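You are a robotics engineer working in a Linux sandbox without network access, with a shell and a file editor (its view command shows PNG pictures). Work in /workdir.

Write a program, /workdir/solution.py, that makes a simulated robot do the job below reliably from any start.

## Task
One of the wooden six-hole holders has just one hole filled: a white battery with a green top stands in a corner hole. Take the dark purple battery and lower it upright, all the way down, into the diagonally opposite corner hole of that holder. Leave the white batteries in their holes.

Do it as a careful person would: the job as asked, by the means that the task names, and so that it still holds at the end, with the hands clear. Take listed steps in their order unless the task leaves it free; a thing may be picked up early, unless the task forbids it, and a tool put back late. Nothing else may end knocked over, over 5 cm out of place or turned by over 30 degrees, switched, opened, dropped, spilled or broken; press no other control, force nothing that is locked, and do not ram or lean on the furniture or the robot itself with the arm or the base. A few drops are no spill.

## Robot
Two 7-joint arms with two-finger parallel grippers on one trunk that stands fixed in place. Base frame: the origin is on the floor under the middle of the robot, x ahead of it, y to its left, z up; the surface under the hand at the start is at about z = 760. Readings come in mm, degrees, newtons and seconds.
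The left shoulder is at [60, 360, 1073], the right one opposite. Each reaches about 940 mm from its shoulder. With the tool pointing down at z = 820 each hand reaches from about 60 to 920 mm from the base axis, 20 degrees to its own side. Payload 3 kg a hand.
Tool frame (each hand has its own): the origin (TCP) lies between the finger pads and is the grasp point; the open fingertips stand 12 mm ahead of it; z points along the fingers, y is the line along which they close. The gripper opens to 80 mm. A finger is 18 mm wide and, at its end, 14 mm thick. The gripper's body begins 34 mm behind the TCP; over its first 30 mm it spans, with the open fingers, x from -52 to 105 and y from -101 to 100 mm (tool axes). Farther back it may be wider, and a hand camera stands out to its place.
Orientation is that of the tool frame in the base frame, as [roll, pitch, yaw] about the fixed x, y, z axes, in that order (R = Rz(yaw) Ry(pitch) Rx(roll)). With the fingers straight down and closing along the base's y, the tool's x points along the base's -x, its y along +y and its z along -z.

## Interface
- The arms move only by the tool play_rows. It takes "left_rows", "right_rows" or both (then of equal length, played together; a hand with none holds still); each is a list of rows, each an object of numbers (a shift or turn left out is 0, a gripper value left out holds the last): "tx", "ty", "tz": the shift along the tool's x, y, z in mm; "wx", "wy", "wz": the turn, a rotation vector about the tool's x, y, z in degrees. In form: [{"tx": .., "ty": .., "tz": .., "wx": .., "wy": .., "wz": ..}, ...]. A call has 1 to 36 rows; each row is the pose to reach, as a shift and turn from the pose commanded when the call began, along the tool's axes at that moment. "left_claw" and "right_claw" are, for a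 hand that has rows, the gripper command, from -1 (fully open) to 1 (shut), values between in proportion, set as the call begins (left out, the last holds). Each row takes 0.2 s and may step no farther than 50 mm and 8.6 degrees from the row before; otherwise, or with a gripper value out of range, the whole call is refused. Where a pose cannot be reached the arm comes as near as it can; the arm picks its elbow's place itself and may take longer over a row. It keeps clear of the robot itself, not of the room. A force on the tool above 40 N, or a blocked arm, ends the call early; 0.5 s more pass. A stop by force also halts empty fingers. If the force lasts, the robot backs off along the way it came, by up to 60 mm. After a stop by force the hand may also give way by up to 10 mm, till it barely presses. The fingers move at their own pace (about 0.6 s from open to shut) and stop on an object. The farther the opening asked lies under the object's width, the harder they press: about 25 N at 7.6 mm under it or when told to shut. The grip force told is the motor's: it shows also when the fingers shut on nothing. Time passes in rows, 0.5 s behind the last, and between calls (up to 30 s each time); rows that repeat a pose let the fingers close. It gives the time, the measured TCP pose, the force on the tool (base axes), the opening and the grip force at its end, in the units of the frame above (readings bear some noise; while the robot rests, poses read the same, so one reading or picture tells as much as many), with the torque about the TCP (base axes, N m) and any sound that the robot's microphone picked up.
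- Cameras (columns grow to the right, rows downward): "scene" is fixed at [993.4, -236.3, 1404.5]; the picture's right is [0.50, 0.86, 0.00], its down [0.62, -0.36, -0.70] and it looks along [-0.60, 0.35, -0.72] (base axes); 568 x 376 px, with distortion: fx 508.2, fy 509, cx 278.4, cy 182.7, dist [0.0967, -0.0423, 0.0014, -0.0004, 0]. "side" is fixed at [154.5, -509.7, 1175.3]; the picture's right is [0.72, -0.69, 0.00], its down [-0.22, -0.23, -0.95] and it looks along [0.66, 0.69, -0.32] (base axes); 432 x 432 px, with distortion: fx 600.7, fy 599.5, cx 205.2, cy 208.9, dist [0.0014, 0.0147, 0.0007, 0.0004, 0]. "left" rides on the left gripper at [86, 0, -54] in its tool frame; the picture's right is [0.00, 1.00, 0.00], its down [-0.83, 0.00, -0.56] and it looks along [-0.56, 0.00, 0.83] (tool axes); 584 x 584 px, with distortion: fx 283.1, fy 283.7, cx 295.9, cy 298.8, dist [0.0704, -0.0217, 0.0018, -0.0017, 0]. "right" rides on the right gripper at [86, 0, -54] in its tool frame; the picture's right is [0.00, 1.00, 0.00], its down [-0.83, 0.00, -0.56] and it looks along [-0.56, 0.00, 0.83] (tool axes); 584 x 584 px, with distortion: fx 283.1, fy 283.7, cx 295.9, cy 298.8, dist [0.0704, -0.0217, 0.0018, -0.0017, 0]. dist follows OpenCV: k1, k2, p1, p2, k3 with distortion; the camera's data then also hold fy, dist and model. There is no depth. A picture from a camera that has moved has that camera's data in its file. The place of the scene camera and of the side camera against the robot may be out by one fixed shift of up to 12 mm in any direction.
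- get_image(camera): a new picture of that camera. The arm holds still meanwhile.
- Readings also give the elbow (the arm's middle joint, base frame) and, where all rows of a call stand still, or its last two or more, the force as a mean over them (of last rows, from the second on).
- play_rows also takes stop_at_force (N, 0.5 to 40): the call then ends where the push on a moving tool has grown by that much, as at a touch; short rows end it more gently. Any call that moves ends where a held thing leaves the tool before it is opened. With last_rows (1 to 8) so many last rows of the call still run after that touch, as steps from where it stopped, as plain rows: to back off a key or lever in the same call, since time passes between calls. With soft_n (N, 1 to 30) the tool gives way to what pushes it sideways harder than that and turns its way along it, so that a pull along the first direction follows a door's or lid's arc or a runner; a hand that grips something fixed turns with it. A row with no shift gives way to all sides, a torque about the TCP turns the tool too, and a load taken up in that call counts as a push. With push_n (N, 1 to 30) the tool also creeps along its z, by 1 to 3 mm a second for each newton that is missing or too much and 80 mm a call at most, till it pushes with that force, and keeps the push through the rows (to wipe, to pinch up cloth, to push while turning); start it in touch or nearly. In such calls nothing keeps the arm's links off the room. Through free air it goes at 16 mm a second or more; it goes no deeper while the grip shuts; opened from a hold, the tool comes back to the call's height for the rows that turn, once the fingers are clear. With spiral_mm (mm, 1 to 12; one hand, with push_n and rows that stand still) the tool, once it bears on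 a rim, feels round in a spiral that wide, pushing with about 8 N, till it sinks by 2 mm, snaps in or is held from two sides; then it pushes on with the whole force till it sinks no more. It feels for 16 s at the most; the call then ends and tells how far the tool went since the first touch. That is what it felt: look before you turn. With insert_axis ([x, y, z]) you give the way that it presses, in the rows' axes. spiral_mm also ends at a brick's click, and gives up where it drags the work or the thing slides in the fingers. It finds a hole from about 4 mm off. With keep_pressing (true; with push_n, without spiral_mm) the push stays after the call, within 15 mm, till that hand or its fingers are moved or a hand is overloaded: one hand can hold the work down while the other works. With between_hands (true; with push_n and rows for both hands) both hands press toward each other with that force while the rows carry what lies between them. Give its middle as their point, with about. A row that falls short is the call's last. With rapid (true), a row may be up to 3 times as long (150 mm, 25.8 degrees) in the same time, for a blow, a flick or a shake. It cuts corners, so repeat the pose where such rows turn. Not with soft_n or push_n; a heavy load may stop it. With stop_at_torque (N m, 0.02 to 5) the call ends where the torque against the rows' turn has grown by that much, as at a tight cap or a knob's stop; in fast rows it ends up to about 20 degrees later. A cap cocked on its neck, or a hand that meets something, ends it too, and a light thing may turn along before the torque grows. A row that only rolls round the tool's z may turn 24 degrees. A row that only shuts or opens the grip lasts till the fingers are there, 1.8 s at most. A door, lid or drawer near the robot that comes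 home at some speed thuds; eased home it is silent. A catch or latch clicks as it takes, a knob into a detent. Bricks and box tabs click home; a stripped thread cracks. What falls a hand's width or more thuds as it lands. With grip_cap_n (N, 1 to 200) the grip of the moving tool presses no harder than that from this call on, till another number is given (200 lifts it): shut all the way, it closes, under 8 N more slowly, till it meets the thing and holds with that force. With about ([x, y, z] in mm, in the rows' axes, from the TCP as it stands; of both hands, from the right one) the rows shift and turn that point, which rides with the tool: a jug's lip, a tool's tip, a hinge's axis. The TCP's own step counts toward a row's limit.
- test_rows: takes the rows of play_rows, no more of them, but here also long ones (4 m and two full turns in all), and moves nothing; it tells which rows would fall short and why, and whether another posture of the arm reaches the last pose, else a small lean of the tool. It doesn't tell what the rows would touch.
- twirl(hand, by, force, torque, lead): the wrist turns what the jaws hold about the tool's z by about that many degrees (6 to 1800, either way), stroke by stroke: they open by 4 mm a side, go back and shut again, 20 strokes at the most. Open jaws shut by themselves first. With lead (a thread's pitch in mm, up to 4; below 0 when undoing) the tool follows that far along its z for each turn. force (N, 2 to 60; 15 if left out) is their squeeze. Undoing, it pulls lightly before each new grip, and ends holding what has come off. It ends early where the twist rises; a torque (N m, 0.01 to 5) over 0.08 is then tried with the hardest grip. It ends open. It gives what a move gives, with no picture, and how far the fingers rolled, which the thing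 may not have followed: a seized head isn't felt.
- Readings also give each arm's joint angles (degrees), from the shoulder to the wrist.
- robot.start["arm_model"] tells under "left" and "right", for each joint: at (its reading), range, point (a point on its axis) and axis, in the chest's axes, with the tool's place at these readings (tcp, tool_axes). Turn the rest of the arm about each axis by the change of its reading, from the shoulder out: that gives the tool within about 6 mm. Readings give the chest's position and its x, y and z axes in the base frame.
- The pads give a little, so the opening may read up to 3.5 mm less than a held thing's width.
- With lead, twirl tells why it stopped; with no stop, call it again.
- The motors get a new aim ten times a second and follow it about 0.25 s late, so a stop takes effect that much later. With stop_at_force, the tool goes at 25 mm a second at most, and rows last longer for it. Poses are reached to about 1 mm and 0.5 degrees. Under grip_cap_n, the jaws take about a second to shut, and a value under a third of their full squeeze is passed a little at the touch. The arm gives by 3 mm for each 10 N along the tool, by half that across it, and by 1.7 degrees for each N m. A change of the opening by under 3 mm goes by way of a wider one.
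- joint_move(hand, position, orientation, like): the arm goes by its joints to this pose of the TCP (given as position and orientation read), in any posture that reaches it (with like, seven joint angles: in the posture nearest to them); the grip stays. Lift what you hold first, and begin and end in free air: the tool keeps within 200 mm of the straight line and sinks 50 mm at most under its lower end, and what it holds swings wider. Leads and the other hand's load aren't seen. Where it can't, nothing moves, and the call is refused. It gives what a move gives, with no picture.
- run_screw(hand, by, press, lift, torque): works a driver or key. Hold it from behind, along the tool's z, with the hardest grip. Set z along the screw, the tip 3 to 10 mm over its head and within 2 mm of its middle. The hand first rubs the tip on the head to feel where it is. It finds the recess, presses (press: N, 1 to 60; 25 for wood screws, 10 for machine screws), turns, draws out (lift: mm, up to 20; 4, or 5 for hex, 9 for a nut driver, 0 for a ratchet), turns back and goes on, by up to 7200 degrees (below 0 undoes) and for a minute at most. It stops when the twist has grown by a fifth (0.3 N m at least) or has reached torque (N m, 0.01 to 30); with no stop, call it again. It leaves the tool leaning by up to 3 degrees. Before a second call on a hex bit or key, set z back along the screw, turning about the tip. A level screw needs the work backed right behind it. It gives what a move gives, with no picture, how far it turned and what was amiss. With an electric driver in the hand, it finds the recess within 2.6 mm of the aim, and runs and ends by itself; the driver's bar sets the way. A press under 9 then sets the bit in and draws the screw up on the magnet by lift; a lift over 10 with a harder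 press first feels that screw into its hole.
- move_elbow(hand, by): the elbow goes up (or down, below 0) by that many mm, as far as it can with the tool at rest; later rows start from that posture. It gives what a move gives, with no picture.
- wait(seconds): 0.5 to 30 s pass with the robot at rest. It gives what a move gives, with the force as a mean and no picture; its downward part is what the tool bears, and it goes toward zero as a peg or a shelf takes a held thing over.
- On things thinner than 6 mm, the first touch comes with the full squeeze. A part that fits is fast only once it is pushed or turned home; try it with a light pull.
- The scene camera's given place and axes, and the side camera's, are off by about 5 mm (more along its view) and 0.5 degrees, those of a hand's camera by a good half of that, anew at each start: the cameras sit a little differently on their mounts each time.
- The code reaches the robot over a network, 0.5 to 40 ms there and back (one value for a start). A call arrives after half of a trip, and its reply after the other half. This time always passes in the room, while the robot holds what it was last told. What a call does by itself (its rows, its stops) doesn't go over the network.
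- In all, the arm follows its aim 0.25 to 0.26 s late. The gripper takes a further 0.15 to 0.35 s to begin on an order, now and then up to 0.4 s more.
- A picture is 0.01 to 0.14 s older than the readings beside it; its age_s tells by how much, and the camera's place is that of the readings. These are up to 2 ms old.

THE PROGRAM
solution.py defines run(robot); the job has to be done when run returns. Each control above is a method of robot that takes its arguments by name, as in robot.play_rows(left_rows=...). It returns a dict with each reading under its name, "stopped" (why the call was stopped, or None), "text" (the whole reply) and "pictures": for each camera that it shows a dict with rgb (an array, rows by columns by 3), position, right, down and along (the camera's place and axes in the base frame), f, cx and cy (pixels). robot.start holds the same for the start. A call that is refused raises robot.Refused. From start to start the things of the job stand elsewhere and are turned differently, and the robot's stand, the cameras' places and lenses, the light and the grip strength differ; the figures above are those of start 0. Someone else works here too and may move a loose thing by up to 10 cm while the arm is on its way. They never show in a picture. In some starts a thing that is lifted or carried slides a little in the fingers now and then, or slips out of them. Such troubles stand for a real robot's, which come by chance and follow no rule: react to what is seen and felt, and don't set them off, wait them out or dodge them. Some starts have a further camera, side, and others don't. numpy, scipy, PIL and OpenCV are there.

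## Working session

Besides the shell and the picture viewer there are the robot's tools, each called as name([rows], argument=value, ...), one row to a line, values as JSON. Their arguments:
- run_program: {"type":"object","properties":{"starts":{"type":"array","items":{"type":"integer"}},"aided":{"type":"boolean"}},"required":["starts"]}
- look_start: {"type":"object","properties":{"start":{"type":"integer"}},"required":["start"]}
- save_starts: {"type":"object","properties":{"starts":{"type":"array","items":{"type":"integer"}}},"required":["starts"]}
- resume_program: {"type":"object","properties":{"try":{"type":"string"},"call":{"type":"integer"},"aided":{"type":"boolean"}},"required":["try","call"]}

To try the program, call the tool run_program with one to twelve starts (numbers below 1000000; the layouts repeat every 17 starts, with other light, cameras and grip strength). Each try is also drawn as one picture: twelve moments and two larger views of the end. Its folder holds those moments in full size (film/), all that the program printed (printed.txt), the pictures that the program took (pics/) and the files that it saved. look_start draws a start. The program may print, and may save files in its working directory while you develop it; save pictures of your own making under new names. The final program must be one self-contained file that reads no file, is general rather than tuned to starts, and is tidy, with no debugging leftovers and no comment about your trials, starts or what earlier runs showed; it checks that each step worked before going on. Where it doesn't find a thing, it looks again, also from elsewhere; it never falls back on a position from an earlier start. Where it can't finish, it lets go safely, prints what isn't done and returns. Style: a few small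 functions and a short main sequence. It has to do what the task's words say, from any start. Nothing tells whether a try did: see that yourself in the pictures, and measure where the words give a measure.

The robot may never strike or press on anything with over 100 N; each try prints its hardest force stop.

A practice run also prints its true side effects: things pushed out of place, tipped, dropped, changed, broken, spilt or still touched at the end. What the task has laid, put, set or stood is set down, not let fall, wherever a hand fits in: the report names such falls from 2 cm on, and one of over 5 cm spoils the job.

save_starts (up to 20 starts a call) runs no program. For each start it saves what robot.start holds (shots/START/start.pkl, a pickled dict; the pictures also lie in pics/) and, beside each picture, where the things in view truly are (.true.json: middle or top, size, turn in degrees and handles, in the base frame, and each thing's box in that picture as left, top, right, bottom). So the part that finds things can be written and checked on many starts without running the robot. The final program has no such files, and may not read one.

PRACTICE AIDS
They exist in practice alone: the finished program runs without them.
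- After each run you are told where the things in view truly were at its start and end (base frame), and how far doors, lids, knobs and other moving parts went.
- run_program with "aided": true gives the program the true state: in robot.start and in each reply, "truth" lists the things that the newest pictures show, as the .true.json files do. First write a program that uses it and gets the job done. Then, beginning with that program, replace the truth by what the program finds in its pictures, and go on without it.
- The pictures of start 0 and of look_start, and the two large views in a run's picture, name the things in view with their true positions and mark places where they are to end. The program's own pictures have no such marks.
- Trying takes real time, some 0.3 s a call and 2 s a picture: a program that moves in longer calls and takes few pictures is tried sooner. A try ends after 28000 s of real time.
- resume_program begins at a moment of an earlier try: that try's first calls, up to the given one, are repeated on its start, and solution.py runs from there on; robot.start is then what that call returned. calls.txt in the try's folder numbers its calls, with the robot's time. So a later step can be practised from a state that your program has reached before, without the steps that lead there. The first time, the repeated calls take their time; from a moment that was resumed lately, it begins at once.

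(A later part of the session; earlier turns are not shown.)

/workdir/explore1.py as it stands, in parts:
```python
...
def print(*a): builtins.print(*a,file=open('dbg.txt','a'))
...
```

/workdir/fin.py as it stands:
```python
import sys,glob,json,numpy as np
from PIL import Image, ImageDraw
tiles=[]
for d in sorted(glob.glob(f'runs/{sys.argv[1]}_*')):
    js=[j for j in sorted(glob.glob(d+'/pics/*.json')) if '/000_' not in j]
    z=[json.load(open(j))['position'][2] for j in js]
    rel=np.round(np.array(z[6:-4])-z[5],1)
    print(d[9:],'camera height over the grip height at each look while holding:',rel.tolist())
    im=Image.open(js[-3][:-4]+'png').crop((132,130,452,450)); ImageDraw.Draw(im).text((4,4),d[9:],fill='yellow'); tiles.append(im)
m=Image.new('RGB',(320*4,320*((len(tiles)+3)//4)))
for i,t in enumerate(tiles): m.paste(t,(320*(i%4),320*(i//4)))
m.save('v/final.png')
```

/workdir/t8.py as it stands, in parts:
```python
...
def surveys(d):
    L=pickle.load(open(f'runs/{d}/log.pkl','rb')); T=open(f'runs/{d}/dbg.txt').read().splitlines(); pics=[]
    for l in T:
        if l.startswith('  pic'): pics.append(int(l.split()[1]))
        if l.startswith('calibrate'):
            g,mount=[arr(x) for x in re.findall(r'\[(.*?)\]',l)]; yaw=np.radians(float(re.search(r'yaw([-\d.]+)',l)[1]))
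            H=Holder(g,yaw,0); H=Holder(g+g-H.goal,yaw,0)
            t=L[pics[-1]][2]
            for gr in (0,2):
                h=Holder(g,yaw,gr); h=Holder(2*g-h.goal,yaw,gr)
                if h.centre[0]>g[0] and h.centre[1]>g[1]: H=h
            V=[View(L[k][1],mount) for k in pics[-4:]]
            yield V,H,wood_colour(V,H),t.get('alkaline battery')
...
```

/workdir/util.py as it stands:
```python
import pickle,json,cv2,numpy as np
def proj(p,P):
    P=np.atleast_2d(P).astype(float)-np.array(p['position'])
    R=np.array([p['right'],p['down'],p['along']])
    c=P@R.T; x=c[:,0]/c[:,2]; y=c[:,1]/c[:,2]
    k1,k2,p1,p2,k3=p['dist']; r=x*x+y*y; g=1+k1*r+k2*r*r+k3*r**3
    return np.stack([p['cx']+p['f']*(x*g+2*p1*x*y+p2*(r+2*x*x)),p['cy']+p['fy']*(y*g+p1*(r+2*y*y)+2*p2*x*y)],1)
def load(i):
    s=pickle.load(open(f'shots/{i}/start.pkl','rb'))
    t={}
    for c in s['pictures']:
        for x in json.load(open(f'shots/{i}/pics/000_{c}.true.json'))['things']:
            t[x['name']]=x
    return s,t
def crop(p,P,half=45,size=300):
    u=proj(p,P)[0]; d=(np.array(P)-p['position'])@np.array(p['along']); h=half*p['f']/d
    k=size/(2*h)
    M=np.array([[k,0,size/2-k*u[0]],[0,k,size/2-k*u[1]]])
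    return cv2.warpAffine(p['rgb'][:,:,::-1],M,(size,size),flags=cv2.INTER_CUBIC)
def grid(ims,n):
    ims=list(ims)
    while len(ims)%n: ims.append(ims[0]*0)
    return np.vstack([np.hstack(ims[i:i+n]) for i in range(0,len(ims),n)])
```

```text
truly, at the start (base frame, mm): alkaline battery middle [821.0, -63.0, 816.0], turned -90.0 degrees; wooden battery holder front right hole top [805.0, -75.0, 763.0], turned -90.0 degrees; torch head middle [490.0, -350.0, 821.0], turned -90.0 degrees; torch button middle [478.0, -350.0, 786.0], slid to -0.0 (shut 0.0, open 2.0); paper label middle [527.0, -228.0, 760.0], turned -90.0 degrees; fourth label right end middle [527.0, -251.0, 760.0], turned to -0.0 degrees (shut -150.0, open 150.0); fourth label left end middle [527.0, -206.0, 760.0], turned to -0.0 degrees (shut -150.0, open 150.0); pocket torch middle [490.0, -350.0, 785.0], turned -90.0 degrees; third label right end middle [524.0, -133.0, 760.0], turned to -0.0 degrees (shut -150.0, open 150.0); paper label middle [524.0, -110.0, 760.0], turned -90.0 degrees; third label left end middle [524.0, -88.0, 760.0], turned to -0.0 degrees (shut -150.0, open 150.0); rechargeable battery middle [490.0, -430.0, 788.0], turned 10.0 degrees; rechargeable battery middle [490.0, -460.0, 788.0], turned 80.0 degrees; long wooden template middle [546.0, -50.0, 761.0], turned -90.0 degrees; first label left end middle [567.0, 148.0, 760.0], turned to -0.0 degrees (shut -150.0, open 150.0); paper label middle [567.0, 126.0, 760.0], turned -90.0 degrees
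truly, at the end (base frame, mm): alkaline battery middle [804.0, -74.0, 788.0], turned -90.0 degrees; wooden battery holder front right hole top [804.0, -75.0, 763.0], turned -91.0 degrees; torch head middle [490.0, -350.0, 821.0], turned -90.0 degrees; recycling tub lid middle [510.0, 510.0, 841.0], turned -90.0 degrees; torch button middle [478.0, -350.0, 786.0], slid to -0.0 (shut 0.0, open 2.0); pocket torch middle [490.0, -350.0, 785.0], turned -90.0 degrees; rechargeable battery middle [490.0, -430.0, 788.0], turned 10.0 degrees; small wooden box middle [495.0, 380.0, 776.0], turned -90.0 degrees; zinc carbon battery middle [495.0, 380.0, 770.0], turned -90.0 degrees; rechargeable battery middle [490.0, -460.0, 788.0], turned 80.0 degrees; zinc carbon battery middle [495.0, 402.0, 770.0], turned -90.0 degrees; charger start button middle [594.0, 355.0, 787.0], slid to -0.0 (shut 0.0, open 2.0); rechargeable battery middle [490.0, -490.0, 788.0], turned 150.0 degrees; tester button middle [511.0, 245.0, 781.0], slid to -0.0 (shut 0.0, open 2.0); battery tester middle [515.0, 265.0, 777.0], turned -90.0 degrees; charger fourth spring contact middle [628.0, 355.0, 793.0], slid to -0.0 (shut 0.0, open 4.0)
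truly, parts that move: torch button slides from 0 (shut) to 2 (open) mm: -0 at the start, -0 to -0 on the way, -0 at the end; fourth label right end turns from -150 (shut) to 150 (open) degrees: -0 at the start, -0 to -0 on the way, -0 at the end; fourth label left end turns from -150 (shut) to 150 (open) degrees: -0 at the start, -0 to -0 on the way, -0 at the end; third label right end turns from -150 (shut) to 150 (open) degrees: -0 at the start, -0 to -0 on the way, -0 at the end; third label left end turns from -150 (shut) to 150 (open) degrees: -0 at the start, -0 to -0 on the way, -0 at the end; first label left end turns from -150 (shut) to 150 (open) degrees: -0 at the start, -0 to -0 on the way, -0 at the end; charger start button slides from 0 (shut) to 2 (open) mm: -0 at the start, -0 to -0 on the way, -0 at the end; tester button slides from 0 (shut) to 2 (open) mm: -0 at the start, -0 to -0 on the way, -0 at the end
Done: the purple battery is seated in the corner opposite the green-topped one.

start 7011: the program ran to its end; ended at 62 s after 35 calls; force stops 0; side effects: none; picture: runs/017_start7011/film.png
truly, at the start (base frame, mm): alkaline battery middle [834.0, -63.0, 816.0], turned -90.0 degrees; wooden battery holder front right hole top [818.0, -75.0, 763.0], turned -90.0 degrees; torch head middle [540.0, -350.0, 821.0], turned -90.0 degrees; torch button middle [528.0, -350.0, 786.0], slid to -0.0 (shut 0.0, open 2.0); pocket torch middle [540.0, -350.0, 785.0], turned -90.0 degrees; fourth label right end middle [577.0, -251.0, 760.0], turned to -0.0 degrees (shut -150.0, open 150.0); tester button middle [561.0, 245.0, 781.0], slid to -0.0 (shut 0.0, open 2.0); paper label middle [577.0, -228.0, 760.0], turned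 -90.0 degrees; fourth label left end middle [577.0, -206.0, 760.0], turned to -0.0 degrees (shut -150.0, open 150.0); tester first spring contact middle [551.0, 285.0, 787.0], slid to -0.0 (shut 0.0, open 4.0); rechargeable battery middle [540.0, -430.0, 788.0], turned 10.0 degrees; battery tester middle [565.0, 265.0, 777.0], turned -90.0 degrees; first label left end middle [617.0, 148.0, 760.0], turned to -0.0 degrees (shut -150.0, open 150.0); paper label middle [617.0, 126.0, 760.0], turned -90.0 degrees; first label right end middle [617.0, 103.0, 760.0], turned to -0.0 degrees (shut -150.0, open 150.0); third label right end middle [574.0, -133.0, 760.0], turned to -0.0 degrees (shut -150.0, open 150.0)
truly, at the end (base frame, mm): alkaline battery middle [818.0, -75.0, 788.0], turned -90.0 degrees; wooden battery holder front right hole top [818.0, -75.0, 763.0], turned -90.0 degrees; torch head middle [540.0, -350.0, 821.0], turned -90.0 degrees; recycling tub lid middle [560.0, 510.0, 841.0], turned -90.0 degrees; torch button middle [528.0, -350.0, 786.0], slid to -0.0 (shut 0.0, open 2.0); pocket torch middle [540.0, -350.0, 785.0], turned -90.0 degrees; rechargeable battery middle [540.0, -430.0, 788.0], turned 10.0 degrees; tester first spring contact middle [551.0, 285.0, 787.0], slid to -0.0 (shut 0.0, open 4.0); small wooden box middle [545.0, 380.0, 776.0], turned -90.0 degrees; zinc carbon battery middle [545.0, 358.0, 770.0], turned 90.0 degrees; rechargeable battery middle [540.0, -460.0, 788.0], turned 80.0 degrees; zinc carbon battery middle [545.0, 380.0, 770.0], turned -90.0 degrees; zinc carbon battery middle [545.0, 402.0, 770.0], turned -90.0 degrees; rechargeable battery middle [540.0, -490.0, 788.0], turned 150.0 degrees; tester button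 middle [561.0, 245.0, 781.0], slid to -0.0 (shut 0.0, open 2.0); rechargeables rack middle [555.0, -460.0, 775.0], turned -90.0 degrees
truly, parts that move: torch button slides from 0 (shut) to 2 (open) mm: -0 at the start, -0 to -0 on the way, -0 at the end; fourth label right end turns from -150 (shut) to 150 (open) degrees: -0 at the start, -0 to -0 on the way, -0 at the end; tester button slides from 0 (shut) to 2 (open) mm: -0 at the start, -0 to -0 on the way, -0 at the end; fourth label left end turns from -150 (shut) to 150 (open) degrees: -0 at the start, -0 to -0 on the way, -0 at the end; tester first spring contact slides from 0 (shut) to 4 (open) mm: -0 at the start, -0 to -0 on the way, -0 at the end; first label left end turns from -150 (shut) to 150 (open) degrees: -0 at the start, -0 to -0 on the way, -0 at the end; first label right end turns from -150 (shut) to 150 (open) degrees: -0 at the start, -0 to -0 on the way, -0 at the end; third label right end turns from -150 (shut) to 150 (open) degrees: -0 at the start, -0 to -0 on the way, -0 at the end
Done: the purple battery is seated in the corner opposite the green-topped one.

start 7012: the program ran to its end; ended at 69 s after 49 calls; force stops 0; side effects: none; picture: runs/017_start7012/film.png
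truly, at the start (base frame, mm): alkaline battery middle [688.0, 37.0, 816.0], turned -90.0 degrees; wooden battery holder front right hole top [672.0, 25.0, 763.0], turned -90.0 degrees; tester button middle [511.0, 345.0, 781.0], slid to -0.0 (shut 0.0, open 2.0); tester first spring contact middle [501.0, 385.0, 787.0], slid to -0.0 (shut 0.0, open 4.0); battery tester middle [515.0, 365.0, 777.0], turned -90.0 degrees; first label left end middle [567.0, 248.0, 760.0], turned to -0.0 degrees (shut -150.0, open 150.0); paper label middle [567.0, 226.0, 760.0], turned -90.0 degrees; first label right end middle [567.0, 203.0, 760.0], turned to -0.0 degrees (shut -150.0, open 150.0); charger start button middle [594.0, 455.0, 787.0], slid to -0.0 (shut 0.0, open 2.0); charger fourth spring contact middle [628.0, 455.0, 793.0], slid to -0.0 (shut 0.0, open 4.0); zinc carbon battery middle [495.0, 458.0, 770.0], turned 90.0 degrees; torch head middle [490.0, -250.0, 821.0], turned -90.0 degrees; charger third spring contact middle [628.0, 485.0, 793.0], slid to -0.0 (shut 0.0, open 4.0); small wooden box middle [495.0, 480.0, 776.0], turned -90.0 degrees; zinc carbon battery middle [495.0, 480.0, 770.0], turned -90.0 degrees; second label left end middle [524.0, 132.0, 760.0], turned to -0.0 degrees (shut -150.0, open 150.0)
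truly, at the end (base frame, mm): alkaline battery middle [671.0, 25.0, 788.0], turned -90.0 degrees; wooden battery holder front right hole top [671.0, 25.0, 763.0], turned -90.0 degrees; torch head middle [490.0, -250.0, 821.0], turned -90.0 degrees; rechargeable battery middle [490.0, -360.0, 788.0], turned 80.0 degrees; rechargeable battery middle [490.0, -330.0, 788.0], turned 10.0 degrees; rechargeable battery middle [490.0, -390.0, 788.0], turned 150.0 degrees; tester first spring contact middle [501.0, 385.0, 787.0], slid to -0.0 (shut 0.0, open 4.0); tester button middle [511.0, 345.0, 781.0], slid to -0.0 (shut 0.0, open 2.0); rechargeables rack middle [505.0, -360.0, 775.0], turned -90.0 degrees; battery tester middle [515.0, 365.0, 777.0], turned -90.0 degrees; torch button middle [478.0, -250.0, 786.0], slid to -0.0 (shut 0.0, open 2.0); pocket torch middle [490.0, -250.0, 785.0], turned -90.0 degrees; zinc carbon battery middle [495.0, 458.0, 770.0], turned 90.0 degrees; charger start button middle [594.0, 455.0, 787.0], slid to -0.0 (shut 0.0, open 2.0); small wooden box middle [495.0, 480.0, 776.0], turned -90.0 degrees; zinc carbon battery middle [495.0, 480.0, 770.0], turned -90.0 degrees
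truly, parts that move: tester button slides from 0 (shut) to 2 (open) mm: -0 at the start, -0 to -0 on the way, -0 at the end; tester first spring contact slides from 0 (shut) to 4 (open) mm: -0 at the start, -0 to -0 on the way, -0 at the end; first label left end turns from -150 (shut) to 150 (open) degrees: -0 at the start, -0 to -0 on the way, -0 at the end; first label right end turns from -150 (shut) to 150 (open) degrees: -0 at the start, -0 to -0 on the way, -0 at the end; charger start button slides from 0 (shut) to 2 (open) mm: -0 at the start, -0 to -0 on the way, -0 at the end; charger fourth spring contact slides from 0 (shut) to 4 (open) mm: -0 at the start, -0 to -0 on the way, -0 at the end; charger third spring contact slides from 0 (shut) to 4 (open) mm: -0 at the start, -0 to -0 on the way, -0 at the end; second label left end turns from -150 (shut) to 150 (open) degrees: -0 at the start, -0 to -0 on the way, -0 at the end
Done: the purple battery is seated in the corner opposite the green-topped one.
```

```bash
cd /workdir && python fin.py 017; awk '{printf "%s:%s%s ", $1,$2,($4=="get_image"?"i":"")}' runs/017_start7001/calls.txt; echo; python - <<'E'
import glob,json,numpy as np
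for j in sorted(glob.glob('runs/017_start7001/pics/*.json')):
    if '/000_' in j: continue
    c=json.load(open(j)); print(j[-14:],np.round(c['position'],1),np.round(c['along'],2))
E
```

```text
start7001 camera height over the grip height at each look while holding: [5.8, 8.7, 8.5, 13.7, 20.0, 19.3, 27.0, 26.8, -9.3, 13.7, 26.5, -3.1, 2.8, 2.6, -0.3, 0.8]
start7002 camera height over the grip height at each look while holding: [5.9, 5.9, 4.7, 5.9, 4.6, 5.5]
start7003 camera height over the grip height at each look while holding: [5.3, 5.7, 11.5, 12.3, 12.3]
start7004 camera height over the grip height at each look while holding: [4.3, 5.4, 5.3, 5.9]
start7005 camera height over the grip height at each look while holding: [6.2, 5.1, 6.1, 6.0]
start7006 camera height over the grip height at each look while holding: [5.1, 5.6, 5.5, 4.4, 5.3, 5.2, 0.2, 5.9, 5.3, 6.2, 6.3, 5.2]
start7007 camera height over the grip height at each look while holding: [5.5, 12.0, 12.1, 13.3, 12.1, 5.5, 12.9, 5.6, 12.0]
start7008 camera height over the grip height at each look while holding: [4.6, 6.9, 6.1, 5.9]
start7009 camera height over the grip height at each look while holding: [6.1, 6.4, 5.2, 5.3, 5.3]
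start7010 camera height over the grip height at each look while holding: [5.7, 6.3]
start7011 camera height over the grip height at each look while holding: [5.3, 5.4]
start7012 camera height over the grip height at each look while holding: [6.0, 5.5, 5.1, 0.0, 5.6, 5.2, 5.3, 6.0, 6.0]
1:3.5 2:7.2 3:7.2i 4:10.7 5:10.7i 6:13.4 7:13.4i 8:16.5 9:16.5i 10:19.7 11:21.2 12:22.3 13:22.3i 14:24.5 15:24.5i 16:26.6 17:27.8 18:27.8i 19:29.1 20:29.1i 21:31.4 22:31.4i 23:32.9 24:32.9i 25:34.6 26:34.6i 27:36.3 28:36.3i 29:40.2 30:42.2 31:44.1 32:46.0 33:48.5 34:49.5 35:51.4 36:51.4i 37:54.5 38:54.5i 39:57.3 40:57.3i 41:60.8 42:60.8i 43:64.4 44:71.4 45:72.5 46:72.5i 47:74.6 48:74.6i 49:76.8 50:77.9 51:77.9i 52:79.6 53:79.6i 54:80.8 55:80.8i 56:82.1 57:82.1i 58:88.7 59:90.6 60:93.1 61:95.4 62:96.3 63:97.8 64:97.9i 65:101.0 66:101.0i 67:103.7 68:103.8i 69:107.3 70:107.3i 71:109.4 72:113.3 
004_right.json [707.  -75.6 943.2] [ 0.51  0.23 -0.83]
006_right.json [ 805.8 -145.2  920.1] [ 0.35  0.69 -0.63]
009_right.json [909.1 -99.8 955. ] [-0.11  0.49 -0.87]
011_right.json [887.5   9.8 956.9] [-0.37 -0.17 -0.91]
016_right.json [913.3   3.3 957.3] [ 0.03  0.01 -1.  ]
018_right.json [913.1   2.8 927.5] [ 0.03  0.01 -1.  ]
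022_right.json [913.7   3.6 933.3] [ 0.03  0.01 -1.  ]
024_right.json [913.7   3.4 936.2] [ 0.03  0.01 -1.  ]
026_right.json [897.7 -10.  936. ] [ 0.03  0.01 -1.  ]
029_right.json [897.5  -9.8 941.2] [ 0.03  0.01 -1.  ]
031_right.json [875.5 -20.  947.5] [ 0.18  0.08 -0.98]
033_right.json [883.9 -13.3 946.8] [ 0.17  0.08 -0.98]
044_right.json [884.6   9.1 954.5] [-0.37 -0.17 -0.91]
046_right.json [ 911.9 -100.8  954.3] [-0.11  0.49 -0.87]
049_right.json [ 806.2 -147.1  918.2] [ 0.36  0.69 -0.63]
051_right.json [707.6 -69.8 941.2] [ 0.52  0.23 -0.82]
057_right.json [9.138e+02 5.000e-01 9.540e+02] [-0.06 -0.03 -1.  ]
059_right.json [9.133e+02 1.000e-01 9.244e+02] [-0.06 -0.03 -1.  ]
063_right.json [ 9.134e+02 -1.000e-01  9.303e+02] [-0.06 -0.03 -1.  ]
065_right.json [904.7  -7.5 930.1] [-0.06 -0.03 -1.  ]
067_right.json [904.9  -5.3 927.2] [-0.06 -0.03 -1.  ]
070_right.json [906.2  -6.1 928.3] [-0.06 -0.03 -1.  ]
079_right.json [883.    9.1 957.8] [-0.37 -0.16 -0.91]
082_right.json [909.9 -98.6 956.8] [-0.11  0.49 -0.87]
084_right.json [ 804.7 -145.9  920.1] [ 0.36  0.7  -0.62]
087_right.json [707.1 -70.2 944.2] [ 0.51  0.23 -0.83]
```

View /workdir/runs/017_start7001/film.png

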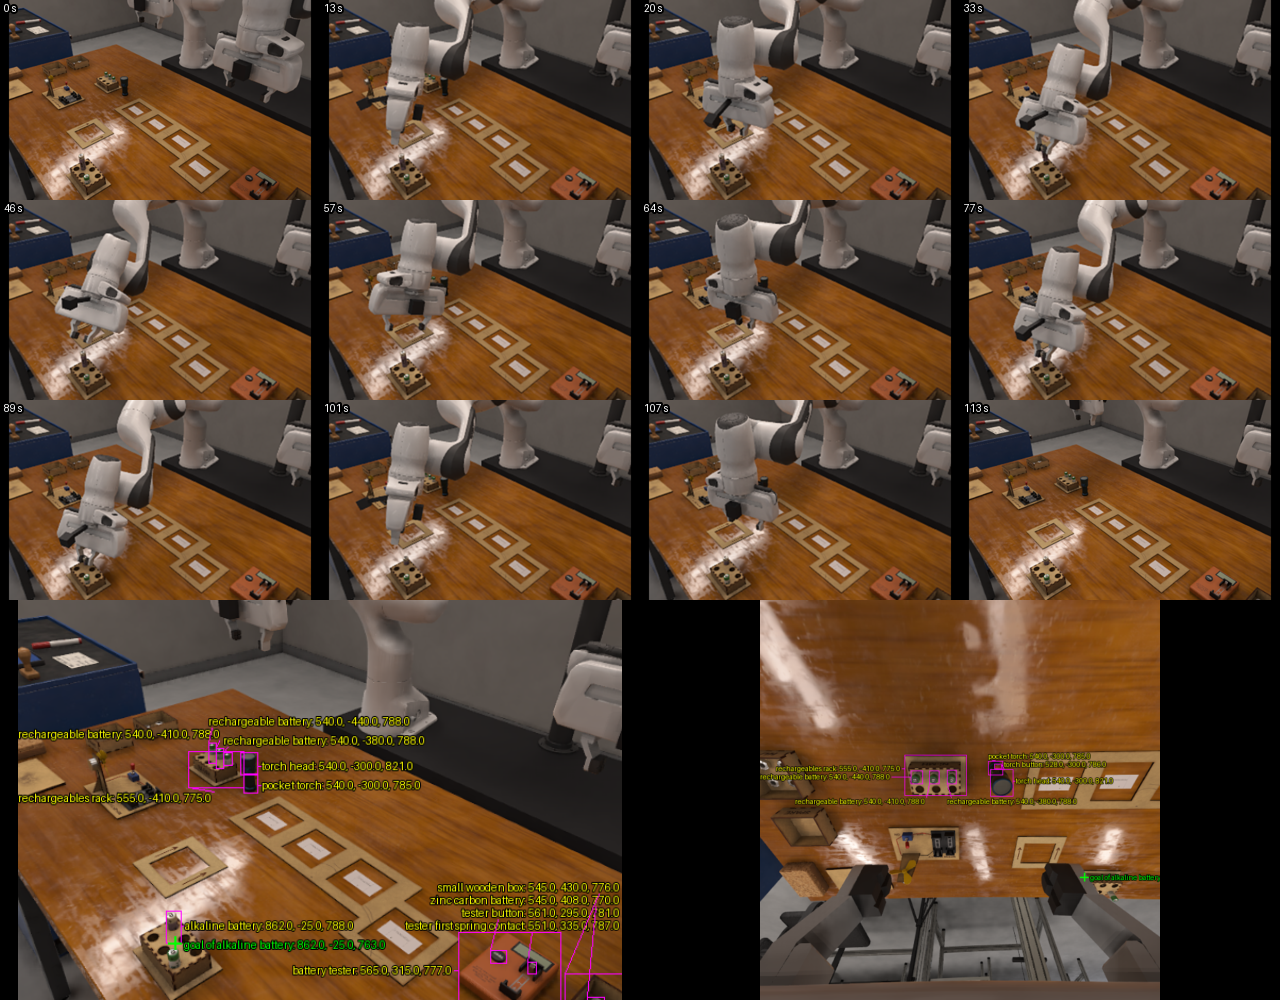

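```bash
cd /workdir && python - <<'E'
from PIL import Image, ImageDraw
ns=['018','022','024','026','029','031','033','046','049','059','063','070']
m=Image.new('RGB',(330*4,330*3))
for i,n in enumerate(ns):
    im=Image.open(f'runs/017_start7001/pics/{n}_right.png')
    im=im.crop((186,210,406,430)).resize((330,330),Image.LANCZOS); ImageDraw.Draw(im).text((4,4),n,fill='yellow'); m.paste(im,(330*(i%4),330*(i//4)))
m.save('v/c.png')
E
cat core.py dbg.py > solution.py
```

```text
(no output)
```

View /workdir/v/c.png

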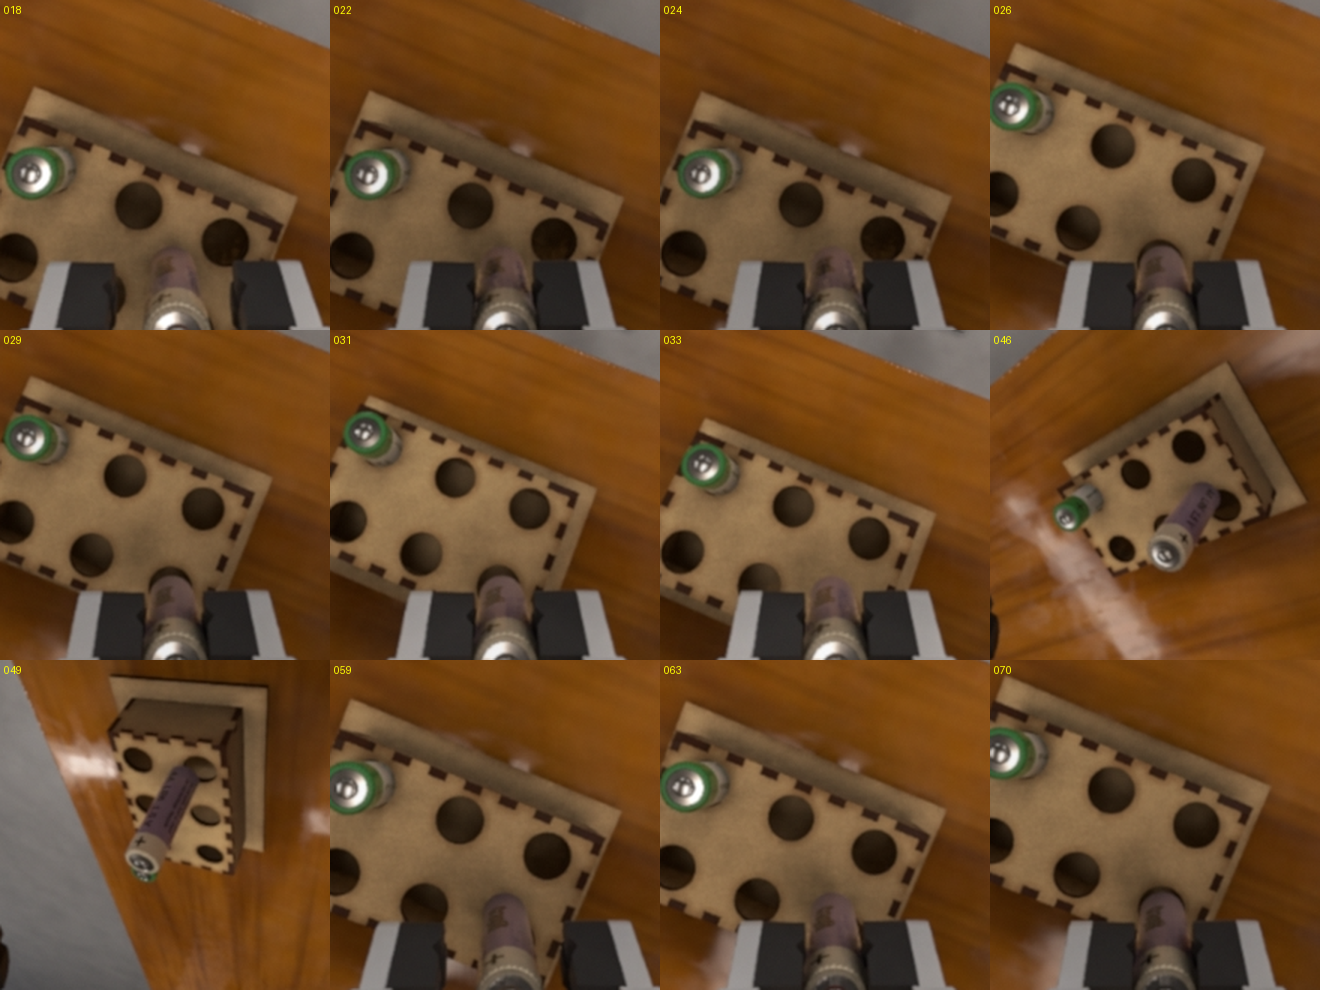

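run_program(starts=[7001], aided=true)

```text
start 7001: the program ran to its end; ended at 177 s after 125 calls; force stops 0; side effects: none; picture: runs/018_start7001/film.png
truly, at the start (base frame, mm): alkaline battery middle [878.0, -13.0, 816.0], turned -90.0 degrees; wooden battery holder front right hole top [862.0, -25.0, 763.0], turned -90.0 degrees; tester button middle [561.0, 295.0, 781.0], slid to -0.0 (shut 0.0, open 2.0); tester first spring contact middle [551.0, 335.0, 787.0], slid to -0.0 (shut 0.0, open 4.0); battery tester middle [565.0, 315.0, 777.0], turned -90.0 degrees; first label left end middle [617.0, 198.0, 760.0], turned to -0.0 degrees (shut -150.0, open 150.0); torch head middle [540.0, -300.0, 821.0], turned -90.0 degrees; paper label middle [617.0, 176.0, 760.0], turned -90.0 degrees; first label right end middle [617.0, 154.0, 760.0], turned to -0.0 degrees (shut -150.0, open 150.0); second label left end middle [574.0, 82.0, 760.0], turned to -0.0 degrees (shut -150.0, open 150.0); zinc carbon battery middle [545.0, 408.0, 770.0], turned 90.0 degrees; torch button middle [528.0, -300.0, 786.0], slid to -0.0 (shut 0.0, open 2.0); charger start button middle [644.0, 405.0, 787.0], slid to -0.0 (shut 0.0, open 2.0); paper label middle [574.0, 60.0, 760.0], turned -90.0 degrees; pocket torch middle [540.0, -300.0, 785.0], turned -90.0 degrees; small wooden box middle [545.0, 430.0, 776.0], turned -90.0 degrees
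truly, at the end (base frame, mm): alkaline battery middle [784.0, -63.0, 767.0], turned -61.0 degrees; wooden battery holder front right hole top [862.0, -25.0, 763.0], turned -90.0 degrees; torch head middle [540.0, -300.0, 821.0], turned -90.0 degrees; rechargeable battery middle [540.0, -380.0, 788.0], turned 10.0 degrees; tester first spring contact middle [551.0, 335.0, 787.0], slid to -0.0 (shut 0.0, open 4.0); rechargeable battery middle [540.0, -410.0, 788.0], turned 80.0 degrees; torch button middle [528.0, -300.0, 786.0], slid to -0.0 (shut 0.0, open 2.0); rechargeable battery middle [540.0, -440.0, 788.0], turned 150.0 degrees; pocket torch middle [540.0, -300.0, 785.0], turned -90.0 degrees; tester button middle [561.0, 295.0, 781.0], slid to -0.0 (shut 0.0, open 2.0); zinc carbon battery middle [545.0, 408.0, 770.0], turned 90.0 degrees; rechargeables rack middle [555.0, -410.0, 775.0], turned -90.0 degrees; battery tester middle [565.0, 315.0, 777.0], turned -90.0 degrees; small wooden box middle [545.0, 430.0, 776.0], turned -90.0 degrees; zinc carbon battery middle [545.0, 430.0, 770.0], turned -90.0 degrees; recycling tub lid middle [560.0, 560.0, 841.0], turned -90.0 degrees
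truly, parts that move: tester button slides from 0 (shut) to 2 (open) mm: -0 at the start, -0 to -0 on the way, -0 at the end; tester first spring contact slides from 0 (shut) to 4 (open) mm: -0 at the start, -0 to -0 on the way, -0 at the end; first label left end turns from -150 (shut) to 150 (open) degrees: -0 at the start, -0 to -0 on the way, -0 at the end; first label right end turns from -150 (shut) to 150 (open) degrees: -0 at the start, -0 to -0 on the way, -0 at the end; second label left end turns from -150 (shut) to 150 (open) degrees: -0 at the start, -0 to -0 on the way, -0 at the end; torch button slides from 0 (shut) to 2 (open) mm: -0 at the start, -0 to -0 on the way, -0 at the end; charger start button slides from 0 (shut) to 2 (open) mm: -0 at the start, -0 to -0 on the way, -0 at the end; fourth label right end turns from -150 (shut) to 150 (open) degrees: -0 at the start, -0 to -0 on the way, -0 at the end
Setback: the battery has slid down to the fingertips.
Setback: the battery is not standing upright.
Setback: the battery is not standing upright.
Setback: the battery is not standing upright.
Setback: the battery is not standing upright.
Setback: the battery is not standing upright.
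Setback: the battery is not standing upright.
Setback: the battery is not standing upright.
Not done: the purple battery is not seated in its hole.
```

```bash
cd /workdir && cp core.py solution.py && grep -v -E "^(spot|calib)" runs/018_start7001/dbg.txt | sed -n 14,72p | cut -c1-185
```

```text
plan_grip ([877.9  -12.44 835.63] (23.03 36 -180.00))
  mv r 20.7 [818.9, -21.1, 889.4] [-179.9, -9.8, 23.9] F [-0.6, 0.5, 0.0] w 27.5 0.1  
  mv r 22.3 [877.3, -12.5, 889.4] [-179.9, -35.9, 23.0] F [-0.1, -0.6, -0.7] w 27.5 0.1  
  mv r 23.4 [877.4, -11.9, 865.2] [-179.9, -35.9, 23.1] F [-0.4, 0.3, 0.0] w 27.5 0.0  
  pic 4 right TRUE [878.0, -13.0, 816.0] 0 [862.0, -25.0, 763.0]
top_in_place True
  mv r 25.5 [877.6, -12.9, 835.5] [-179.9, -35.9, 23.1] F [-0.4, -0.1, 0.6] w 27.5 0.1 4 
  pic 5 right TRUE [878.0, -13.0, 816.0] 0 [862.0, -25.0, 763.0]
top_in_place True
  mv r 27.7 [877.5, -12.9, 835.4] [-179.9, -35.9, 23.1] F [-0.4, -0.1, 0.4] w 13.5 29.5  
  mv r 28.8 [877.7, -13.0, 840.9] [-179.9, -35.9, 23.1] F [1.1, -0.3, -0.6] w 13.5 29.9 5 
  pic 6 right TRUE [878.0, -13.0, 822.0] 0 [862.0, -25.0, 763.0]
best_battery (B([874.03 -14.49 790.32] ax[0.08 0.03 1.  ] lean5.1) 0.41)
best_battery (B([878.14 -12.74 796.13] ax[0. 0. 1.] lean0.1) 0.29)
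watch_held (H(goal[862.19 -24.94 790.32] yaw90.2) B([876.06 -12.92 793.34] ax[0.03 0.   1.  ] lean1.7))
  mv r 30.9 [863.9, -23.9, 844.3] [-179.9, -35.9, 23.1] F [0.4, 0.8, -0.5] w 13.5 29.9 5 
  pic 7 right TRUE [864.0, -24.0, 825.0] 0 [862.0, -25.0, 763.0]
best_battery (B([857.79 -25.65 791.08] ax[0.11 0.04 0.99] lean6.6) 0.38)
best_battery (B([862.26 -23.82 796.74] ax[0.03 0.   1.  ] lean1.7) 0.29)
watch_held (H(goal[861.98 -24.99 790.32] yaw90.2) B([858.71 -26.49 794.  ] ax[0.1  0.05 0.99] lean6.2))
  mv r 32.5 [858.7, -25.7, 844.8] [-179.7, -42.0, 22.8] F [0.4, 0.0, 0.5] w 13.5 30.1 5 
  pic 8 right TRUE [861.0, -25.0, 825.0] 6 [862.0, -25.0, 763.0]
best_battery (B([853.57 -28.17 784.43] ax[0.08 0.04 1.  ] lean5.1) 0.37)
best_battery (B([858.41 -26.06 794.17] ax[-0.  0.  1.] lean0.3) 0.37)
watch_held (H(goal[862.16 -25.45 790.32] yaw90.3) B([858.45 -26.09 795.53] ax[-0.    0.01  1.  ] lean0.5))
  mv r 33.9 [862.2, -25.6, 844.8] [-179.7, -42.0, 22.8] F [0.1, 0.9, -0.6] w 13.5 30.2 5 
  pic 9 right TRUE [865.0, -25.0, 825.0] 6 [862.0, -25.0, 763.0]
best_battery (B([861.97 -26.03 789.53] ax[-0.    0.01  1.  ] lean0.5) 0.42)
best_battery (B([861.95 -25.99 795.53] ax[-0.    0.01  1.  ] lean0.5) 0.35)
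watch_held (H(goal[861.98 -25.01 790.32] yaw90.2) B([862.56 -25.65 794.68] ax[-0.02  0.    1.  ] lean0.9))
  mv r 35.2 [862.1, -25.7, 847.1] [-179.7, -42.0, 22.8] F [-0.4, 0.2, 0.2] w 13.5 29.7 5 
  pic 10 right TRUE [864.0, -25.0, 828.0] 6 [862.0, -25.0, 763.0]
best_battery (B([862.52 -25.76 792.99] ax[-0.02  0.    1.  ] lean0.9) 0.43)
best_battery (B([862.46 -25.75 796.98] ax[-0.02  0.    1.  ] lean0.9) 0.39)
watch_held (H(goal[861.92 -25.28 790.32] yaw90.2) B([863.13 -25.38 797.22] ax[-0.03 -0.01  1.  ] lean1.9))
  mv r 36.4 [861.4, -24.8, 846.0] [-179.7, -42.0, 22.8] F [0.0, 0.5, -0.2] w 13.5 29.6 5 
  pic 11 right TRUE [864.0, -24.0, 827.0] 6 [862.0, -25.0, 763.0]
best_battery (B([862.56 -24.46 792.13] ax[-0.03 -0.01  1.  ] lean1.9) 0.37)
best_battery (B([862.43 -24.48 796.12] ax[-0.03 -0.01  1.  ] lean1.9) 0.33)
watch_held (H(goal[862.08 -25.01 790.32] yaw90.2) B([866.03 -23.01 796.92] ax[-0.11 -0.04  0.99] lean6.9))
  mv r 38.0 [866.1, -22.8, 845.7] [179.9, -35.4, 23.2] F [0.2, -0.4, -1.3] w 13.5 30.2 5 
  pic 12 right TRUE [866.0, -23.0, 826.0] 1 [862.0, -25.0, 763.0]
best_battery (B([855.21 -28.07 781.54] ax[0.15 0.08 0.99] lean9.8) 0.42)
best_battery (B([865.61 -23.47 796.38] ax[-0.01  0.01  1.  ] lean0.6) 0.20)
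watch_held (H(goal[861.94 -24.82 790.32] yaw90.1) B([855.68 -28.15 784.15] ax[0.14 0.08 0.99] lean9.4))
lower SETBACK the battery has slid down to the fingertips
  pic 13 right TRUE [866.0, -23.0, 826.0] 0 [862.0, -25.0, 763.0]
  mv r 41.7 [866.1, -23.2, 835.1] [179.9, -35.4, 23.2] F [-1.1, -0.4, 0.1] w 13.5 29.7 4 stopped in row 13 (right hand): the force on the tool changed by as much as
  mv r 43.6 [865.4, -22.6, 835.0] [179.9, -35.4, 23.2] F [0.2, -0.8, -0.8] w 28.5 0.0  
  mv r 45.5 [866.2, -23.4, 889.5] [179.9, -35.4, 23.2] F [0.3, 0.4, 0.1] w 28.5 0.1  
  mv r 47.6 [866.2, -23.4, 889.4] [179.9, -35.4, 23.2] F [0.1, -0.3, -1.1] w 79.9 0.1  
  mv l 48.5 [479.5, 359.9, 1050.0] [-180.0, 0.0, -180.0] F [0.8, 0.2, -0.1] w 80.3 0.0  
  mv r 50.1 [815.4, -21.6, 890.3] [180.0, -9.9, 24.1] F [-0.2, 0.3, -0.1] w 79.9 0.0  
  pic 14 right TRUE [784.0, -63.0, 767.0] 90 [862.0, -25.0, 763.0]
  mv r 53.2 [865.4, -38.9, 888.9] [-158.2, -12.2, -38.4] F [0.2, 0.1, 0.8] w 79.9 0.1  
  pic 15 right TRUE [784.0, -63.0, 767.0] 90 [862.0, -25.0, 763.0]
  mv r 55.9 [832.0, -52.9, 890.1] [-158.1, 12.2, -93.7] F [-0.2, -0.7, 0.2] w 79.9 0.0  
  pic 16 right TRUE [784.0, -63.0, 767.0] 90 [862.0, -25.0, 763.0]
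  mv r 59.4 [786.1, -34.7, 890.2] [179.8, -0.2, -156.0] F [-0.1, -0.5, 1.2] w 79.9 0.0  
```

```bash
cd /workdir && cat t8.py | head -50; ls runs/*/log.pkl | sed 's/runs\///; s/\/log.pkl//' | tr '\n' ' '; grep -h plan_grip runs/00[89]*/dbg.txt runs/014*/dbg.txt | awk '{print $(NF-1)}' | sort -n | uniq -c | tr '\n' ';'; cat scen.py | head -70
```

```text
from util import *
from core import *
import re,sys
np.set_printoptions(suppress=True,precision=2,linewidth=200)
def arr(s): return np.array(s.split(),float)
def surveys(d):
    L=pickle.load(open(f'runs/{d}/log.pkl','rb')); T=open(f'runs/{d}/dbg.txt').read().splitlines(); pics=[]
    for l in T:
        if l.startswith('  pic'): pics.append(int(l.split()[1]))
        if l.startswith('calibrate'):
            g,mount=[arr(x) for x in re.findall(r'\[(.*?)\]',l)]; yaw=np.radians(float(re.search(r'yaw([-\d.]+)',l)[1]))
            H=Holder(g,yaw,0); H=Holder(g+g-H.goal,yaw,0)
            t=L[pics[-1]][2]
            for gr in (0,2):
                h=Holder(g,yaw,gr); h=Holder(2*g-h.goal,yaw,gr)
                if h.centre[0]>g[0] and h.centre[1]>g[1]: H=h
            V=[View(L[k][1],mount) for k in pics[-4:]]
            yield V,H,wood_colour(V,H),t.get('alkaline battery')
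if __name__=='__main__':
  ims=[]
  for d,n in (('011_start9',1),('011_start0',1),('011_start5',1)):
    V,H,wood,t=list(surveys(d))[n]; P=np.array(t['centre'],float); print(d,t)
    for v in V:
        u=v.project(P); k=170/(2*32*v.pixels_per_mm(P)); M=np.array([[k,0,85-k*u[0]],[0,k,85-k*u[1]]])
        im=cv2.warpAffine(v.picture['rgb'][:,:,::-1],M,(170,170),flags=cv2.INTER_CUBIC); im=cv2.convertScaleAbs(im,alpha=1.5)
        f=np.dstack([v.sleeve_mask(wood)*255,np.clip((v.purple-wood[0])*400,0,255),np.clip((v.warm-wood[1]+0.6)*200,0,255)]).astype(np.uint8)
        ims+=[im,cv2.warpAffine(f,M,(170,170),flags=cv2.INTER_NEAREST)]
        if t['tilt']<5:
            B=Battery(P-UP*25.2,UP); m=draw_sleeve(v,B,H)>0
            print('  purple',np.percentile(v.purple[m]-wood[0],[10,50,90]),'warm',np.percentile(v.warm[m]-wood[1],[10,50,90]),m.sum())
  cv2.imwrite('v/c.png',grid(ims,8))
003_start0 003_start14 003_start5 004_start0 004_start14 006_start17 006_start31 007_start1 007_start5 008_start10 008_start14 008_start16 008_start2 008_start3 008_start4 008_start6 008_start7 009_start11 009_start12 009_start13 009_start15 009_start18 009_start20 009_start21 009_start22 009_start23 009_start24 009_start8 009_start9 011_start0 011_start11 011_start13 011_start14 011_start15 011_start2 011_start3 011_start5 011_start8 011_start9 012_start0 012_start10 012_start11 012_start13 012_start15 012_start2 012_start3 012_start9 014_start3001 014_start3102 014_start3203 014_start3304 014_start3405 014_start3506 014_start3607 014_start3708 014_start3809 014_start3910 014_start4011 014_start4112 015_start3001 015_start3203 015_start3304 015_start3405 015_start3607 015_start3809 015_start3910 015_start4011 018_start7001      24 0;      1 4;      3 8;      3 10;      1 16;      2 20;      1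 36;
# ======== scenario harness (development only)
_pick=pick; _state={}
def _carry(arm,holder,wood,battery,foot):
    _pick(arm,holder,wood,battery)
    arm.shift(UP*35,step=6)
    arm.shift((foot-arm.carried().foot)*[1,1,0],step=8)
    arm.shift(UP*(foot[2]-4-arm.carried().foot[2]),step=1.5,stop_at_force=4)
    arm.held=None; arm.open_to(GRIP_OPENING); arm.shift(UP*(890-arm.position[2]),step=10); arm.open_to(80)
def _table(off):
    def f(arm,holder,wood,battery):
        _carry(arm,holder,wood,battery,np.r_[battery.foot[:2]+off,760.]); _p('SCENARIO DONE')
        return _pick(arm,holder,wood,battery)
    return f
def _wronghole(k):
    def f(arm,holder,wood,battery):
        class H2(Holder):
            pass
        g=Holder.goal
        Holder.goal=property(lambda s:s.holes[k(s.green)])
        _pick(arm,holder,wood,battery); lower(arm,holder,wood); let_go(arm,holder)
        Holder.goal=g; _p('SCENARIO DONE')
        return _pick(arm,holder,wood,battery)
    return f
def _belief(off):
    def f(arm,holder,wood,battery):
        _pick(arm,holder,wood,battery)
        lower(arm,holder._replace(centre=holder.centre+np.r_[off,0]),wood)
        raise Setback('scenario lower ended')
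    return f
def _shallow(arm,holder,wood,battery):
    _pick(arm,holder,wood,battery)
    arm.open_to(20); arm.shift(UP*12,step=3); arm.open_to(0); _p('SCENARIO DONE')
def _topple(arm,holder,wood,battery):
    arm.open_to(0); grip,angles=plan_grip(arm,holder,battery)
    arm.hover(np.r_[grip[:2]+[40,0],890],angles); arm.move(grip+[40,0,10],step=5); arm.move(grip+[-8,0,10],step=3); arm.shift(UP*50); _p('SCENARIO DONE')
    return _pick(arm,holder,wood,battery)
def _swing(deg):
    def f(arm,holder,wood,battery):
        _pick(arm,holder,wood,battery)
        a=arm.angles.copy(); b=a+[0,deg,0]
        arm.open_to(24); arm.move(arm.position+UP*2,b); arm.open_to(0); arm.shift(UP*6,step=3); arm.move(arm.position,a); _p('SCENARIO DONE')
    return f
SCEN={(696,-13):_table([-95,0]),(728,166):_table([55,30]),(728,-58):_wronghole(lambda g:1),(728,122):_swing(9),(728,90):_swing(-9),
      (778,62):_shallow,(849,-63):_shallow,(713,94):_table([10,95])}
def pick(arm,holder,wood,battery):
    if not _state:
        _state['x']=1
        key=min(SCEN,key=lambda k:np.linalg.norm(battery.foot[:2]-k))
        if np.linalg.norm(battery.foot[:2]-key)<3:
            return SCEN[key](arm,holder,wood,battery)
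    return _pick(arm,holder,wood,battery)
```

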